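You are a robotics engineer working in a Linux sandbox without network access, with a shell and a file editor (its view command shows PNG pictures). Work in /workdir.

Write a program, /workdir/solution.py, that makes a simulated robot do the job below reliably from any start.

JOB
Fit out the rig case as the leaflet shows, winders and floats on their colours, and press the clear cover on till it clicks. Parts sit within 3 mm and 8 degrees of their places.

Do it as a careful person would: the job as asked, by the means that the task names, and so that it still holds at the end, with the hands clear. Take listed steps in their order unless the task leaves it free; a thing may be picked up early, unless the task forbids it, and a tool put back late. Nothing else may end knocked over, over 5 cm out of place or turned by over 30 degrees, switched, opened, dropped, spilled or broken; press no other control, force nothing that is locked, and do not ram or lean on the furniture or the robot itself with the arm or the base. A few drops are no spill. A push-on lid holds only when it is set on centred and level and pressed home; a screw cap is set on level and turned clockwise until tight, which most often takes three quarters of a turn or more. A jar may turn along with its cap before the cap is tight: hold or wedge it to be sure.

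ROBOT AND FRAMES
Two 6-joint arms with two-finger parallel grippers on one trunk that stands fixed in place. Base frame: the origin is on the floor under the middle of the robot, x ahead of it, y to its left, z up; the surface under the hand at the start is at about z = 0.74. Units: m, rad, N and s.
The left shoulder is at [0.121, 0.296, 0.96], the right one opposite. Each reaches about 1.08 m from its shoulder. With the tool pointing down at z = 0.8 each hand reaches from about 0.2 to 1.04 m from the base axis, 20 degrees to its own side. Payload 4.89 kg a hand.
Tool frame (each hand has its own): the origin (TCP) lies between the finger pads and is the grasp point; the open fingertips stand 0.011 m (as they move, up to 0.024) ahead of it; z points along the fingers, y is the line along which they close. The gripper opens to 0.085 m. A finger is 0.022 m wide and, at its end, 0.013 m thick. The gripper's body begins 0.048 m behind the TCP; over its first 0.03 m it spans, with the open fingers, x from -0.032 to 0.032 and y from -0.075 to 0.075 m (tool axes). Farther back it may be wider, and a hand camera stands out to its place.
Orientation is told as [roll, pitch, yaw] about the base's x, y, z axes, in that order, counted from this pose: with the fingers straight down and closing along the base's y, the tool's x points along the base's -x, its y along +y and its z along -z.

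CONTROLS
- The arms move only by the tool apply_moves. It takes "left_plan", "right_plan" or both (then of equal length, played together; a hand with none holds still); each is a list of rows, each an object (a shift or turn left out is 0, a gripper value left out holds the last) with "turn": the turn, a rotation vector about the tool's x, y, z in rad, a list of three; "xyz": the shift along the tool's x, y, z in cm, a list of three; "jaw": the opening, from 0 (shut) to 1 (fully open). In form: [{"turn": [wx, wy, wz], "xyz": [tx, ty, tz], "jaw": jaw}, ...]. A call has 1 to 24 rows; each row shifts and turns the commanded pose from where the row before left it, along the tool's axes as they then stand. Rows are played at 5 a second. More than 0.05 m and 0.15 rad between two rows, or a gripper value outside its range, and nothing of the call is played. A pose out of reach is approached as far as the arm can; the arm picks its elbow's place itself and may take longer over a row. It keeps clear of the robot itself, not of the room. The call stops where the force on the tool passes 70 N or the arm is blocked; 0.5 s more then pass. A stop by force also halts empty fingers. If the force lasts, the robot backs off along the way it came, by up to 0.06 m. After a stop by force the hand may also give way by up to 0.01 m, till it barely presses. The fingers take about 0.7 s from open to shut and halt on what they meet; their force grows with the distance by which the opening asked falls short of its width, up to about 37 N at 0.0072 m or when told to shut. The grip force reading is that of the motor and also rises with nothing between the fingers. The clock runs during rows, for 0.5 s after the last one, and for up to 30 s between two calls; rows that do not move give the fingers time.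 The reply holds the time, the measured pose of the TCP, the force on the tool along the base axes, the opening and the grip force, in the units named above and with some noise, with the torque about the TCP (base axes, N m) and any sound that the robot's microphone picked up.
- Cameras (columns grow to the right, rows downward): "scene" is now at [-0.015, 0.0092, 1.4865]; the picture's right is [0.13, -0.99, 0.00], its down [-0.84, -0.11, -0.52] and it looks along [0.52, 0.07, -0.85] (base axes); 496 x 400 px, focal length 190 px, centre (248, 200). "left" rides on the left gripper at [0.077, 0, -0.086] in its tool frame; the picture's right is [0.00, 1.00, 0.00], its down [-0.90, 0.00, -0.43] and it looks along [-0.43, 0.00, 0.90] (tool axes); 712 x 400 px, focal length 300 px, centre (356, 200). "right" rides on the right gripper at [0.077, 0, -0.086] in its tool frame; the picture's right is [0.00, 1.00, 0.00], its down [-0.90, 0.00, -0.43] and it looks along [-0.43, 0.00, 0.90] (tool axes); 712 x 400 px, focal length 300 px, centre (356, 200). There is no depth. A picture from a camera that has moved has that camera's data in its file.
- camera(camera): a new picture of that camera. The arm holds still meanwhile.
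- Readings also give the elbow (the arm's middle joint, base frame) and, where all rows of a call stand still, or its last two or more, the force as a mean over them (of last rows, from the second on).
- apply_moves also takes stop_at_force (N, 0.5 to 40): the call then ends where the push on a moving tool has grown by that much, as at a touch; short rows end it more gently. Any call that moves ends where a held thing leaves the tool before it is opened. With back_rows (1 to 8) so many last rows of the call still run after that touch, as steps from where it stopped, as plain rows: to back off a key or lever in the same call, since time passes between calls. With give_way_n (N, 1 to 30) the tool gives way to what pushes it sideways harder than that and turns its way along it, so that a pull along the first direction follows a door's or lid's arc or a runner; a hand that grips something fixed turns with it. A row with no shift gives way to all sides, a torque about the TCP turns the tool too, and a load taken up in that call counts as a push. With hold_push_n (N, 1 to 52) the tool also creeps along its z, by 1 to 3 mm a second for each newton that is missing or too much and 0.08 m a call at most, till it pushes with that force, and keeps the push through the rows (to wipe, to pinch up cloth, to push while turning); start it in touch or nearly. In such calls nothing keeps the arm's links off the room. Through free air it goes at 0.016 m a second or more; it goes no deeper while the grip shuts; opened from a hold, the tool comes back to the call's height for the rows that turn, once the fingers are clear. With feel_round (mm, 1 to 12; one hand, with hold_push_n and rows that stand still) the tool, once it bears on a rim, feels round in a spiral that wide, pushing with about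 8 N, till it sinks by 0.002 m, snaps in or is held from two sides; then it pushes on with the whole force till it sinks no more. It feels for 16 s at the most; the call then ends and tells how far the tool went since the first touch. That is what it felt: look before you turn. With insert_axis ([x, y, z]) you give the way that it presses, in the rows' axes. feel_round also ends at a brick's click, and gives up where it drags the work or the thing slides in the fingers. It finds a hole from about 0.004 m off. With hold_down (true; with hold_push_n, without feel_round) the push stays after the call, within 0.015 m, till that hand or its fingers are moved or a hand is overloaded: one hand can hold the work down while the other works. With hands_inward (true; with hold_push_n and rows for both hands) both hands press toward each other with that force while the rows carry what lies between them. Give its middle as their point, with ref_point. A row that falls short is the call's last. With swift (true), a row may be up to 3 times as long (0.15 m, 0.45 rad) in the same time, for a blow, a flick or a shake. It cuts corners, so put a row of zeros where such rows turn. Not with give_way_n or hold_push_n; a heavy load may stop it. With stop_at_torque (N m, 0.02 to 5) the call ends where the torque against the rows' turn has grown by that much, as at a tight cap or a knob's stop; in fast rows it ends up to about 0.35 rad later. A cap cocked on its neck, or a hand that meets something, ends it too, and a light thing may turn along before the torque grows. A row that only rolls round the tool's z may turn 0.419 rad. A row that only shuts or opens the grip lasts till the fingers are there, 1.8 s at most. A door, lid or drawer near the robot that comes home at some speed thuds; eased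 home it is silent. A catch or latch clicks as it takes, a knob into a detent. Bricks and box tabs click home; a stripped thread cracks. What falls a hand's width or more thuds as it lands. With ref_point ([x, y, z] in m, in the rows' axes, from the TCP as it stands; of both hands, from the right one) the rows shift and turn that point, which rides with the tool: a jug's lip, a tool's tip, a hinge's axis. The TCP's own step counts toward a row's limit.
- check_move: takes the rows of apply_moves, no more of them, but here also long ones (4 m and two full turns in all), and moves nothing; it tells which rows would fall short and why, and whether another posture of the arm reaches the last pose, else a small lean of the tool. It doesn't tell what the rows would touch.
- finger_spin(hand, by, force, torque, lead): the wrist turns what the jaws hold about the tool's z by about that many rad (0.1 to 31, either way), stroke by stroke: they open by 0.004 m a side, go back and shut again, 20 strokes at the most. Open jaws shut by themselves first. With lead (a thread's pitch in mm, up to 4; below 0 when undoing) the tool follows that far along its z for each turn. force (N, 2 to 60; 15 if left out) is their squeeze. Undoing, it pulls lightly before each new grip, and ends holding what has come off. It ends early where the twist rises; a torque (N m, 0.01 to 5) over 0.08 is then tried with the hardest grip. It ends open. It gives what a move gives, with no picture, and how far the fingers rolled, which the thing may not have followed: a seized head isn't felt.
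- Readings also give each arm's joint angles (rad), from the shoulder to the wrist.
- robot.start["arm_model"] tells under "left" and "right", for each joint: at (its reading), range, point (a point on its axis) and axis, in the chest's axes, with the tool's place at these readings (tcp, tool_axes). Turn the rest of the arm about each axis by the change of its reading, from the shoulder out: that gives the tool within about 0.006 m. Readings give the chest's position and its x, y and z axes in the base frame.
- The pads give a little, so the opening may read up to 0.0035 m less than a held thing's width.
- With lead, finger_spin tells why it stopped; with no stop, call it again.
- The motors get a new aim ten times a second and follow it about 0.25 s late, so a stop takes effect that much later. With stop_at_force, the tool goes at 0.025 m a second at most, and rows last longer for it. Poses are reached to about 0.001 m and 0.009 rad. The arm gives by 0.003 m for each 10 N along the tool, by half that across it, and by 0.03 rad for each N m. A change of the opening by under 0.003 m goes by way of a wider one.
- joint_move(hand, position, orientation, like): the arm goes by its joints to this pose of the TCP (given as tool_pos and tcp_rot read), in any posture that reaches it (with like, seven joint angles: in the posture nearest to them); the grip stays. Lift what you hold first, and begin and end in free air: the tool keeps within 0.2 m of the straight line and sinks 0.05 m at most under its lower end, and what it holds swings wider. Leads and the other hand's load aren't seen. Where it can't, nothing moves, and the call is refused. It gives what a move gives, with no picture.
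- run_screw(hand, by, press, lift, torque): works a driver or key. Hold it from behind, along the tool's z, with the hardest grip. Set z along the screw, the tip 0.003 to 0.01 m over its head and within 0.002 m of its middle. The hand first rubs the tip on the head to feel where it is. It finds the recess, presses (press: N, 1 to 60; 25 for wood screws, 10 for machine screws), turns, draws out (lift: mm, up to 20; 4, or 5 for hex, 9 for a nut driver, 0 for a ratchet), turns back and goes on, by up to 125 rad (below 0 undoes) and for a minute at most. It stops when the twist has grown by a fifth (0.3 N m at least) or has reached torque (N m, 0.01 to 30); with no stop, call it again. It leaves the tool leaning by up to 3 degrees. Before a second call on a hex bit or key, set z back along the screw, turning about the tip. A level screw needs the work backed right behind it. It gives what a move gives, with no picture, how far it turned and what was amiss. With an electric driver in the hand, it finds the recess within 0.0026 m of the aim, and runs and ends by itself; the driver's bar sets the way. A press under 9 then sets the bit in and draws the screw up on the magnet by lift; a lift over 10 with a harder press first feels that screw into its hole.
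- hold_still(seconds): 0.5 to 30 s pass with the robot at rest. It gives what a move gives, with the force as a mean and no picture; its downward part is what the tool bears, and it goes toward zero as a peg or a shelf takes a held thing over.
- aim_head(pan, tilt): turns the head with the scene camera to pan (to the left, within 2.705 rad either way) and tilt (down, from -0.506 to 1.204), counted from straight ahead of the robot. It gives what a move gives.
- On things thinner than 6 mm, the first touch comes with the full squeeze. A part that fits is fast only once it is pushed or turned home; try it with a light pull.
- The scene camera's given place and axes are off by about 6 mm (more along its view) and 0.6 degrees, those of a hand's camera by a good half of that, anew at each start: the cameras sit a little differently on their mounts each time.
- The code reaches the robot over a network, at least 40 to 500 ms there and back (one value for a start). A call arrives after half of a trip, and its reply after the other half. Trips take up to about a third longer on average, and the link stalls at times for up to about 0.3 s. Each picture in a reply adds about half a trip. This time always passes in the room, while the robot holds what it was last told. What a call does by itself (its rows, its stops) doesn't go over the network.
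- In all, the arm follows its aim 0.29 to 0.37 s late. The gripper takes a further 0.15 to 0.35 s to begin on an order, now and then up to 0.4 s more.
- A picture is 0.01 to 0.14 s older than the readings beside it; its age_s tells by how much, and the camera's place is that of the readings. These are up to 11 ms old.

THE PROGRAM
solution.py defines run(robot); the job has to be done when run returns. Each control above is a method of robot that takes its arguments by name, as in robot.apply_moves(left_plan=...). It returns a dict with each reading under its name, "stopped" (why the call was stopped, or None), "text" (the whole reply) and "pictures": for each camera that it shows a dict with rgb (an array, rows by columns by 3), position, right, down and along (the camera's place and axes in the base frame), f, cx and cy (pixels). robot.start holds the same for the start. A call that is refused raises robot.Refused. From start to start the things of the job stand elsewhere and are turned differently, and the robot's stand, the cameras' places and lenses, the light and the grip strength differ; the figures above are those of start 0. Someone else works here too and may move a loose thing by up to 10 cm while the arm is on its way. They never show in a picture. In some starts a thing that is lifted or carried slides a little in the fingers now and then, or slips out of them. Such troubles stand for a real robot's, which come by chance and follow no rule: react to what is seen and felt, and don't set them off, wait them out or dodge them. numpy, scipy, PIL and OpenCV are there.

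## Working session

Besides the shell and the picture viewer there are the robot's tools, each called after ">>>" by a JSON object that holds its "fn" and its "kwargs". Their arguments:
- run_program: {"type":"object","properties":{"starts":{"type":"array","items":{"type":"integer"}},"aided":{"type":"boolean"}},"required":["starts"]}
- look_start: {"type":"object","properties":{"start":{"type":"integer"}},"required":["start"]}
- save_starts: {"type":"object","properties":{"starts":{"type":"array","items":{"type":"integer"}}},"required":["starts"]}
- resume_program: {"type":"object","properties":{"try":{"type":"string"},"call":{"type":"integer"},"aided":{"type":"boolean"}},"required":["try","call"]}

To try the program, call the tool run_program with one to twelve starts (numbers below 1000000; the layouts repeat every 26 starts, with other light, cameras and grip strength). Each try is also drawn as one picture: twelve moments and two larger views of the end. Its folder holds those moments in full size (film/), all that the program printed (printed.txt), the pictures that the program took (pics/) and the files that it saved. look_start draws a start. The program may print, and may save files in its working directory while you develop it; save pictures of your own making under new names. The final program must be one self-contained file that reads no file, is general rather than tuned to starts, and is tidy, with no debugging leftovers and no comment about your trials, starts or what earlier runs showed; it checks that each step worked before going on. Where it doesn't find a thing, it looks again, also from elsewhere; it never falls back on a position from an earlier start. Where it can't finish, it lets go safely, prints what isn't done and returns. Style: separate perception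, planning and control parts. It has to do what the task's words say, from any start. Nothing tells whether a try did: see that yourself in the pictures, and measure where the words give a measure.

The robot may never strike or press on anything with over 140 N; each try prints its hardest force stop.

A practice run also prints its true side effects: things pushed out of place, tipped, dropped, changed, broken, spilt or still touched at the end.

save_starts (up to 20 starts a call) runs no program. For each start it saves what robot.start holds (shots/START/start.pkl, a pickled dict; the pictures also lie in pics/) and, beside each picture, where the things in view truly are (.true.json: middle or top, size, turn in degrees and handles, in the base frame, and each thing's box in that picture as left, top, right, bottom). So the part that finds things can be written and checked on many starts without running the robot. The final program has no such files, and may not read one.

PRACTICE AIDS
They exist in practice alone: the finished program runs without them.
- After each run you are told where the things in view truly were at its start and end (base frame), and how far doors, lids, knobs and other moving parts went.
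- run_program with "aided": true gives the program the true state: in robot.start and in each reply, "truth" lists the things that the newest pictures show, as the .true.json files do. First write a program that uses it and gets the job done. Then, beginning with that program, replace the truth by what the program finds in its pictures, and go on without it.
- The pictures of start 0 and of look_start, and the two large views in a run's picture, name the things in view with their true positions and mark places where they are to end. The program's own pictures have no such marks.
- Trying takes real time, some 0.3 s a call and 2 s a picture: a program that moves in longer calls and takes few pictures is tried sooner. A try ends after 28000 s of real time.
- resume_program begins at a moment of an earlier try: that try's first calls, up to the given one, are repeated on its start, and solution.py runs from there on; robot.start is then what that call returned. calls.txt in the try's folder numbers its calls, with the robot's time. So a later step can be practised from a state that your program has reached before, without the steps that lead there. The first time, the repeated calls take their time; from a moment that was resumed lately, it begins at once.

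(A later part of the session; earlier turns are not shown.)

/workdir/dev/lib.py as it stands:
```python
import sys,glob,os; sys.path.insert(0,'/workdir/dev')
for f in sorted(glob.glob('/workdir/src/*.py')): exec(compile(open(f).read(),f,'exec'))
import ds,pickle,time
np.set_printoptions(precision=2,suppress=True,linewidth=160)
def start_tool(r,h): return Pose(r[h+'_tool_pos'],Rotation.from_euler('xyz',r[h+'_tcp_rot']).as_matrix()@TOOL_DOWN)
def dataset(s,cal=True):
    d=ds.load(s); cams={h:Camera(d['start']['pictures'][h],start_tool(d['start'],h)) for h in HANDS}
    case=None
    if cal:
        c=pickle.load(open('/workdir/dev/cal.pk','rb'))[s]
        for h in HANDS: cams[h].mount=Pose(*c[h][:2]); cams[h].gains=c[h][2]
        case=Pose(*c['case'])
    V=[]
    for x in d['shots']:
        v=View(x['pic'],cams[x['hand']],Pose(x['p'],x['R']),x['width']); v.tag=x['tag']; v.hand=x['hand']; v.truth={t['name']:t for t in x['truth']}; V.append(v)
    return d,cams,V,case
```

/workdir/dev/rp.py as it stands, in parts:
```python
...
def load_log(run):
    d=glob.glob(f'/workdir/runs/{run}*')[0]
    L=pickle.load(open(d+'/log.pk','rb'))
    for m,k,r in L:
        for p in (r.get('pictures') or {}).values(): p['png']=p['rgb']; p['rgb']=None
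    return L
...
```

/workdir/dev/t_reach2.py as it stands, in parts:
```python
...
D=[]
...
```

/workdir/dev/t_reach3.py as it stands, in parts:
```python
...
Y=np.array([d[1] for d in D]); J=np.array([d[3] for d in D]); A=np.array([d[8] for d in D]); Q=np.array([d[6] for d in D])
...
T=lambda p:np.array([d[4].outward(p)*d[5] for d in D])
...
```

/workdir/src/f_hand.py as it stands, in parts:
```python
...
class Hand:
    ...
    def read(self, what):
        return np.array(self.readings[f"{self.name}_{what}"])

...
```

```bash
cd /workdir; cat >> dev/t_reach3.py <<'E'
np.set_printoptions(precision=2)
for i in np.flatnonzero(bad&left)[:45]:
    d=D[i]; print(Y[i],d[2],'z',d[4].axis*d[5],'cam',T([0.08,0,-0.1])[i],'q',d[6][2:5],re.sub('.*?\(row','',d[7])[:75].replace('the arm would meet',''))
E
python3 dev/t_reach3.py | tail -45
```

```text
1 [0.21 0.1  0.79] z [ 0.  0. -1.] cam [0.22 0.18 0.89] q [2.56 2.68 1.57]  10:  the robot's body; short by 0.007 m and 0.0 rad; no 
1 [0.21 0.12 0.79] z [ 0.16  0.01 -0.99] cam [0.16 0.05 0.88] q [2.65 2.87 1.7 ]  10:  the robot's body; short by 0.012 m and 0.0 rad; no 
1 [0.2  0.09 0.82] z [ 0.21  0.22 -0.95] cam [0.14 0.14 0.93] q [2.42 2.45 1.87]  10:  the robot's body; short by 0.005 m and 0.0 rad; no 
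1 [0.2  0.2  0.77] z [-0.52  0.49 -0.7 ] cam [0.26 0.21 0.89] q [2.26 1.84 1.69]  10:  the robot's body; short by 0.013 m and 0.0 rad; no 
3 [ 0.23 -0.02  0.84] z [ 0.23  0.67 -0.71] cam [ 0.17 -0.03  0.95] q [1.74 1.65 2.07]  10:  the other arm; short by 0.018 m and 0.0 rad; no cle
3 [0.22 0.19 0.8 ] z [ 0.  0. -1.] cam [0.3  0.17 0.9 ] q [2.73 2.63 1.57]  9: joint 6 at its end (1 is at the shoulder); short by 0.003 m and 0.052 r
3 [ 0.23 -0.41  0.81] z [-0.45 -0.   -0.89] cam [ 0.35 -0.39  0.86] q [0.64 1.56 1.16]  9: joint 3 at its end (1 is at the shoulder); short by 0.03 m and 0.175 ra
1 [0.18 0.08 0.78] z [-0.44 -0.42 -0.8 ] cam [0.26 0.18 0.82] q [2.63 2.5  0.99]  10:  the robot's body; short by 0.032 m and 0.0 rad; no 
1 [ 0.17 -0.15  0.8 ] z [-0.8  -0.08 -0.59] cam [ 0.3  -0.17  0.8 ] q [1.7  1.73 0.85]  10:  the robot's body; short by 0.004 m and 0.0 rad; no 
3 [ 0.23 -0.11  0.84] z [ 0.  0. -1.] cam [ 0.29 -0.16  0.94] q [1.97 2.35 1.57]  9: joint 6 at its end (1 is at the shoulder); short by 0.005 m and 0.07 ra
3 [0.32 0.1  0.85] z [ 0.46  0.47 -0.75] cam [ 0.33 -0.    0.92] q [2.27 2.4  2.28]  10: joint 6 at its end (1 is at the shoulder); short by 0.094 m and 0.017 
1 [ 0.21 -0.42  0.76] z [-0.24 -0.44 -0.86] cam [ 0.18 -0.43  0.89] q [1.27 2.59 1.15]  10:  the robot's body; short by 0.011 m and 0.0 rad; no 
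1 [0.17 0.28 0.8 ] z [-0.43  0.22 -0.88] cam [0.14 0.26 0.92] q [2.67 2.03 1.68]  10:  the robot's body; short by 0.015 m and 0.0 rad; no 
3 [ 0.26 -0.03  0.84] z [ 0.55  0.55 -0.63] cam [ 0.14 -0.06  0.87] q [1.86 1.9  2.34]  10:  the other arm; short by 0.054 m and 0.0 rad; no cle
3 [ 0.23 -0.26  0.84] z [ 0. -0. -1.] cam [ 0.31 -0.28  0.94] q [1.5  2.16 1.57]  10:  the other arm; short by 0.003 m and 0.0 rad; no cle
3 [ 0.28 -0.46  0.82] z [ 0. -0. -1.] cam [ 0.27 -0.38  0.92] q [0.36 1.63 1.57]  9: joint 3 at its end (1 is at the shoulder); short by 0.044 m and 0.122 r
3 [ 0.3  -0.04  0.82] z [ 0.38  0.72 -0.58] cam [ 0.29 -0.08  0.95] q [1.61 1.59 2.28]  10:  the other arm; short by 0.021 m and 0.0 rad; no cle
1 [0.2  0.01 0.82] z [ 0.4  -0.32 -0.86] cam [ 0.11 -0.02  0.9 ] q [2.6  3.44 1.75]  10:  the robot's body; short by 0.011 m and 0.0 rad; no 
1 [0.2  0.18 0.81] z [-0.18  0.64 -0.75] cam [0.17 0.16 0.93] q [2.26 1.85 1.88]  10:  the robot's body; short by 0.013 m and 0.0 rad; no 
1 [0.2  0.09 0.78] z [-0.36  0.03 -0.93] cam [0.17 0.04 0.89] q [2.39 2.3  1.37]  10:  the robot's body; short by 0.004 m and 0.0 rad; no 
1 [0.2 0.1 0.8] z [-0.05 -0.25 -0.97] cam [0.14 0.08 0.92] q [2.71 2.81 1.33]  10:  the robot's body; short by 0.009 m and 0.0 rad; no 
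1 [0.19 0.07 0.85] z [ 0.78  0.25 -0.57] cam [ 0.09 -0.01  0.86] q [2.41 2.54 2.52]  10:  the robot's body; short by 0.018 m and 0.0 rad; no 
3 [ 0.17 -0.1   0.82] z [ 0. -0. -1.] cam [ 0.22 -0.17  0.92] q [2.04 2.41 1.57]  10: joint 6 at its end (1 is at the shoulder); short by 0.171 m and 0.017 
3 [ 0.26 -0.09  0.87] z [-0.15 -0.16 -0.98] cam [ 0.33 -0.12  0.96] q [2.03 2.34 1.35]  9: joint 6 at its end (1 is at the shoulder); short by 0.004 m and 0.07 ra
3 [ 0.29 -0.43  0.79] z [ 0.  0. -1.] cam [ 0.33 -0.36  0.89] q [0.62 1.8  1.57]  9: joint 3 at its end (1 is at the shoulder); short by 0.015 m and 0.052 r
3 [ 0.23 -0.25  0.84] z [ 0.  0. -1.] cam [ 0.2  -0.33  0.94] q [1.52 2.16 1.57]  10:  the other arm; short by 0.005 m and 0.0 rad; no cle
3 [0.28 0.13 0.86] z [ 0.  0. -1.] cam [0.35 0.1  0.96] q [2.45 2.37 1.57]  10: joint 6 at its end (1 is at the shoulder); short by 0.1 m and 0.105 ra
1 [ 0.19 -0.11  0.78] z [-0.56  0.2  -0.8 ] cam [ 0.28 -0.2   0.82] q [1.69 1.79 1.23]  10:  the robot's body; short by 0.021 m and 0.0 rad; no 
1 [ 0.19 -0.11  0.8 ] z [-0.01 -0.02 -1.  ] cam [ 0.15 -0.04  0.9 ] q [2.03 2.47 1.55]  10:  the robot's body; short by 0.026 m and 0.0 rad; no 
3 [ 0.26 -0.39  0.81] z [-0.37  0.18 -0.91] cam [ 0.27 -0.49  0.89] q [0.33 1.27 1.32]  8: joint 3 at its end (1 is at the shoulder); short by 0.021 m and 0.052 r
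1 [0.24 0.49 0.86] z [ 0.11 -0.56 -0.82] cam [0.3  0.57 0.93] q [2.64 1.59 1.42]  10:  the robot's body; short by 0.016 m and 0.017 rad; n
3 [ 0.28 -0.44  0.77] z [-0.    0.06 -1.  ] cam [ 0.35 -0.42  0.87] q [0.44 1.68 1.59]  9: joint 3 at its end (1 is at the shoulder); short by 0.019 m and 0.105 r
1 [0.22 0.16 0.76] z [ 0.  0. -1.] cam [0.27 0.09 0.86] q [2.7  2.89 1.57]  10:  the robot's body; short by 0.011 m and 0.0 rad; no 
1 [0.24 0.14 0.76] z [ 0.15  0.37 -0.92] cam [0.25 0.17 0.88] q [2.44 2.56 1.93]  10:  the robot's body; short by 0.007 m and 0.0 rad; no 
3 [ 0.24 -0.3   0.86] z [ 0.  0. -1.] cam [ 0.24 -0.22  0.96] q [1.33 2.04 1.57]  10:  the other arm; short by 0.01 m and 0.0 rad; no clea
1 [ 0.21 -0.    0.77] z [ 0. -0. -1.] cam [0.25 0.07 0.87] q [2.3  2.65 1.57]  10:  the robot's body; short by 0.005 m and 0.0 rad; no 
1 [0.19 0.01 0.81] z [-0.5  -0.55 -0.67] cam [0.3  0.07 0.83] q [2.53 2.5  0.77]  10:  the robot's body; short by 0.014 m and 0.0 rad; no 
1 [ 0.23 -0.03  0.77] z [ 0.02 -0.55 -0.83] cam [ 0.18 -0.03  0.89] q [2.54 3.5  1.16]  10:  the robot's body; short by 0.009 m and 0.0 rad; no 
3 [ 0.25 -0.45  0.86] z [ 0. -0. -1.] cam [ 0.22 -0.52  0.96] q [0.51 1.66 1.57]  9: joint 3 at its end (1 is at the shoulder); short by 0.029 m and 0.07 ra
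3 [ 0.19 -0.15  0.87] z [-0.24  0.61 -0.76] cam [ 0.29 -0.22  0.92] q [1.2  1.25 1.61]  10:  the other arm; short by 0.006 m and 0.0 rad; no cle
3 [ 0.31 -0.35  0.77] z [ 0.48 -0.48 -0.74] cam [ 0.2  -0.32  0.81] q [1.55 3.22 1.82]  10:  the other arm; short by 0.026 m and 0.0 rad; no cle
1 [0.2  0.05 0.79] z [ 0. -0. -1.] cam [0.12 0.08 0.89] q [2.43 2.63 1.57]  9:  the robot's body; short by 0.005 m and 0.0 rad; no c
3 [ 0.22 -0.22  0.87] z [ 0. -0. -1.] cam [ 0.2  -0.14  0.97] q [1.61 2.15 1.57]  10:  the other arm; short by 0.017 m and 0.0 rad; no cle
3 [ 0.29 -0.13  0.82] z [ 0. -0. -1.] cam [ 0.35 -0.19  0.92] q [1.84 2.35 1.57]  9: joint 6 at its end (1 is at the shoulder); short by 0.005 m and 0.07 ra
1 [0.19 0.04 0.8 ] z [ 0. -0. -1.] cam [0.14 0.11 0.9 ] q [2.43 2.62 1.57]  10:  the robot's body; short by 0.022 m and 0.0 rad; no /workdir/dev/t_reach3.py:30: SyntaxWarning: invalid escape sequence '\('
  d=D[i]; print(Y[i],d[2],'z',d[4].axis*d[5],'cam',T([0.08,0,-0.1])[i],'q',d[6][2:5],re.sub('.*?\(row','',d[7])[:75].replace('the arm would meet',''))
```

```bash
cd /workdir; python3 - <<'E'
exec(open('/workdir/dev/rp.py').read())
L=load_log('013_start7'); np.set_printoptions(precision=1)
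for i in list(range(195,236))+list(range(622,647)):
    m,k,r=L[i]
    if m=='apply_moves':
        rows=list(k.values())[0]; t=start_tool(r,'left'); tot=np.sum([x.get('xyz',[0,0,0]) for x in rows],0)*10; tt=np.sum([x.get('turn',[0,0,0]) for x in rows],0)*1000
        print(i,r['time'],len(rows),'cmd',tot,tt,'->',t.p*1000,np.array(r['left_tcp_rot'])*1000,r['left_gripper_width'],r['left_force'],(r['stopped'] or '')[:130])
print([k for k in L[200][2]]); print([k for k in L[233][2]]); print(L[232][2]['text'][:600])
E
```

```text
196 290.8 10 cmd [-22.5 292.2  -7.8] [  7.4  -0.2 872.4] -> [478.6 147.3 865.3] [   0.   -5. -787.] 0.0235 [-0.3, -0.4, 0.3] 
199 295.1 16 cmd [-1.9  1.7  0.3] [   -3.2     3.2 -1572.4] -> [482.8 150.2 864.5] [  0.   2. 791.] 0.0235 [0.2, 0.5, 0.0] 
203 297.5 3 cmd [0 0 0] [0 0 0] -> [482.8 150.3 864.5] [  2.   2. 791.] 0.0336 [1.0, -0.3, 0.0] 
205 300.3 10 cmd [2.  1.2 8.3] [   4.3   -1.8 -843.8] -> [480.3 148.7 856.1] [   2.    1. 1628.] 0.0336 [0.3, -0.2, 0.7] 
207 301.9 3 cmd [-0.2 -0.5 -0. ] [ 4.  -1.  -6.8] -> [480.2 148.7 856.2] [  -5.    3. 1637.] 0.0336 [-0.4, -0.6, 0.1] 
208 303.2 3 cmd [-0.1 -0.6  0.1] [-3.1 -3.   2.3] -> [481.2 148.4 856.5] [  -9.   -5. 1637.] 0.0336 [-0.4, -0.6, 0.5] 
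209 304.5 3 cmd [-0.5  0.4  0.4] [-7.   5.   2.2] -> [481.6 149.5 855.2] [   2.    2. 1637.] 0.0336 [-0.3, -0.7, -0.5] 
210 306.6 7 cmd [-0.1 -0.1 25.2] [0. 0. 0.] -> [481.  149.4 830.5] [   4.    2. 1637.] 0.0336 [1.1, -0.3, -0.1] 
211 308.0 3 cmd [0.5 0.2 0. ] [ 5.9 -2.   2.2] -> [480.8 148.8 830.5] [   2.    2. 1637.] 0.0336 [-0.4, -0.7, -0.2] 
212 309.3 3 cmd [-0.1 -0.  -0. ] [ 3.9 -2.   2.2] -> [480.7 148.7 830.5] [  -9.   -5. 1628.] 0.0336 [0.2, -0.2, -0.1] 
213 310.6 3 cmd [-0.2 -0.1  0. ] [-7.1  5.  -6.8] -> [480.8 148.8 830.6] [   2.    2. 1637.] 0.0336 [0.2, -0.2, 0.3] 
214 312.7 7 cmd [-0.1 -0.1 25.6] [0. 0. 0.] -> [480.7 148.6 804.7] [   4.    0. 1637.] 0.0336 [-0.2, 0.3, -0.1] 
215 314.1 3 cmd [-0.3 -0.1 -0.3] [ 5.9 -0.   2.2] -> [481.1 149.5 806. ] [  -5.    3. 1637.] 0.0336 [0.4, -1.1, 0.8] 
216 315.4 3 cmd [0.6 0.3 1. ] [-3.1 -3.   2.3] -> [481.  148.4 804.4] [  -5.    3. 1637.] 0.0336 [-0.1, 0.1, 0.5] 
217 316.7 3 cmd [-0.5  0.2 -0.6] [-3.1 -3.   2.3] -> [480.  148.7 804.6] [   0.   -7. 1629.] 0.0336 [-0.7, -0.2, -0.2] 
218 318.6 3 cmd [0 0 0] [0 0 0] -> [480.  148.7 804.6] [   0.   -7. 1629.] 0.0161 [-0.8, -0.5, -0.2] 
219 320.8 7 cmd [ -0.6   0.  -82.7] [0. 0. 0.] -> [480.8 149.  885.8] [   0.   -7. 1629.] 0.0161 [-0.6, 0.3, -0.7] 
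221 324.8 16 cmd [285.9 -99.5  -2.7] [   4.4    4.5 1539.8] -> [ 376.5 -167.1  888.4] [-2.  0. 89.] 0.0161 [-0.1, 0.0, 0.3] 
223 326.3 3 cmd [ 0.8 -0.7  0. ] [-2. -0. -1.] -> [ 375.4 -168.   888.6] [-2.  0. 89.] 0.0161 [-0.6, -0.2, 0.0] 
224 327.6 3 cmd [-0.4  0.1  0.2] [-2. -0. -1.] -> [ 376.6 -167.3  888.6] [-2.  0. 89.] 0.0161 [-1.1, -0.8, 0.4] 
225 328.9 3 cmd [ 0.9 -0.5  0.2] [-2. -0. -1.] -> [ 375.  -168.8  889.4] [-2.  0. 89.] 0.0161 [-0.4, 0.5, -0.6] 
226 333.2 17 cmd [ 0.   0.1 65.1] [0. 0. 0.] -> [ 375.1 -168.8  824.7] [-2.  2. 89.] 0.0161 [0.0, -0.1, 0.5] 
228 334.7 3 cmd [-0.9  0.8 -0. ] [-2.  -2.  -0.9] -> [ 375.3 -167.9  824.5] [ 7. -1. 89.] 0.0161 [0.5, 0.0, 0.5] 
229 336.1 3 cmd [-0.6 -0.1 -0.2] [ 7.   1.  -0.9] -> [ 376.4 -168.2  824.6] [-2.  2. 98.] 0.0161 [0.3, -0.2, 1.2] 
230 337.4 3 cmd [ 0.5  0.3 -0.1] [-2.  -2.   8.1] -> [ 376.4 -168.3  824.6] [-2.  0. 89.] 0.0161 [-0.5, 0.3, 0.0] 
231 342.5 23 cmd [ 0.   0.1 27.3] [0. 0. 0.] -> [ 376.1 -168.1  800.9] [-2.  2. 89.] 0.0161 [-0.5, 0.5, 0.0] stopped in row 23 (left hand): the force on the tool changed by as much as was asked; the commanded pose now lies on the row's lin
233 344.0 3 cmd [0 0 0] [0 0 0] -> [ 376.2 -168.1  801. ] [-2.  2. 89.] 0.0188 [-0.5, -0.3, 0.0] 
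234 345.7 5 cmd [  0.1  -0.1 -55.3] [0. 0. 0.] -> [ 377.  -169.2  856.3] [-2.  2. 89.] 0.0188 [0.5, 0.2, -0.6] 
622 910.1 1 cmd [ 0.   0.  -2.8] [0. 0. 0.] -> [ 579.9 -267.7  859.1] [    0.     0. -1864.] 0.0327 [-0.5, -0.6, -0.4] 
623 911.5 3 cmd [ 0.6 -0.1  0. ] [-0.  -0.   0.4] -> [ 579.9 -266.9  859. ] [    0.     0. -1864.] 0.0327 [0.2, -1.3, -0.1] 
624 913.6 7 cmd [ 0.   0.  25.2] [0. 0. 0.] -> [ 580.  -266.6  834.8] [    2.     0. -1864.] 0.0323 [-0.2, 0.2, -0.1] 
625 914.9 3 cmd [-0.5  0.1  1. ] [ 2.  -0.   0.4] -> [ 579.9 -267.   833. ] [    0.     0. -1864.] 0.0323 [-0.1, 0.0, -0.4] 
626 916.2 3 cmd [-0.1  0.1 -0.8] [-0.  -0.   0.4] -> [ 579.7 -266.8  834.1] [    0.     0. -1864.] 0.0323 [0.1, 0.2, -0.2] 
627 917.6 3 cmd [-0.2  0.3  0.3] [-0.  -0.   0.4] -> [ 579.9 -266.8  833.2] [    0.     0. -1873.] 0.0323 [0.4, -0.4, 0.7] 
628 919.5 3 cmd [0 0 0] [0 0 0] -> [ 579.9 -266.8  833.4] [    0.     0. -1873.] 0.0159 [-0.2, 0.8, 0.5] 
629 920.8 3 cmd [  0.    0.  -22.8] [0. 0. 0.] -> [ 580.2 -269.   856.7] [    0.     0. -1873.] 0.0159 [0.9, 0.5, -2.4] 
631 923.4 9 cmd [   3.5 -235.7    0.5] [   0.     0.  -398.9] -> [ 354.1 -235.8  867. ] [   33.    -7. -1482.] 0.0187 [24.0, -8.1, 16.0] 
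633 926.7 3 cmd [ 3.2 -8.2 -0.3] [33.   7.1 -7.7] -> [ 344.5 -232.8  867.3] [  -11.    -2. -1475.] 0.0204 [19.0, -7.3, 17.8] 
634 928.0 3 cmd [-0.7  1.1  0.3] [-11.    2.   -0.9] -> [ 344.2 -232.8  867.2] [    0.    -2. -1478.] 0.0204 [18.9, -5.4, 18.4] 
635 929.3 3 cmd [-0.7  1.4  0.2] [-0.   2.  -3.9] -> [ 344.7 -232.8  866.6] [    0.     0. -1477.] 0.0204 [18.0, -4.8, 17.6] 
636 930.5 8 cmd [  0.    0.  -28.8] [0. 0. 0.] -> [ 344.6 -232.7  867.7] [    8.     2. -1485.] 0.0204 [4.6, -0.6, -0.6] stopped in row 3 (left hand): the force on the tool changed by as much as was asked; the commanded pose now lies on the row's line
638 933.8 3 cmd [-0.7  1.   0. ] [  8.   -2.  -10.9] -> [ 345.7 -233.4  867.5] [   -2.     4. -1482.] 0.0202 [4.3, 1.9, 0.6] 
639 935.1 3 cmd [ 0.1 -0.  -0.2] [-2.  -4.  -7.9] -> [ 345.9 -232.9  867.6] [    5.    -2. -1477.] 0.0202 [4.8, 1.0, -0.5] 
640 936.5 3 cmd [-0.4 -0.3 -0.1] [ 5.   2.  -2.9] -> [ 346.3 -233.3  867.6] [   -2.     2. -1475.] 0.0202 [4.4, 1.4, -0.1] 
641 938.0 13 cmd [-0.   0.  15.2] [0. 0. 0.] -> [ 346.3 -233.1  867.6] [   -2.     2. -1475.] 0.0202 [5.2, -0.1, -0.5] stopped in row 5 (left hand): the force on the tool changed by as much as was asked; the commanded pose now lies on the row's line
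643 942.9 20 cmd [-0.  0. 20.] [0. 0. 0.] -> [ 352.  -234.5  857.9] [   10.   -14. -1470.] 0.0198 [18.1, -1.7, 18.4] 
645 945.2 3 cmd [0 0 0] [0 0 0] -> [ 352.5 -234.1  859.2] [   21.   -14. -1478.] 0.0232 [3.9, -1.1, 0.8] 
['stopped', 'text', 'taken', 'truth', 'pictures']
['stopped', 'text', 'time', 'left_tool_pos', 'left_tcp_rot', 'left_force', 'left_mean force', 'left_torque', 'left_gripper_width', 'left_gripper_force', 'left_joint angles', 'left_elbow', 'right_tool_pos', 'right_tcp_rot', 'right_force', 'right_mean force', 'right_torque', 'right_gripper_width', 'right_gripper_force', 'right_joint angles', 'right_elbow', "left joints allow a turn about the tool's z of", 'chest position', 'chest axes', 'head pan, tilt', 'truth', 'pictures']
taken
```

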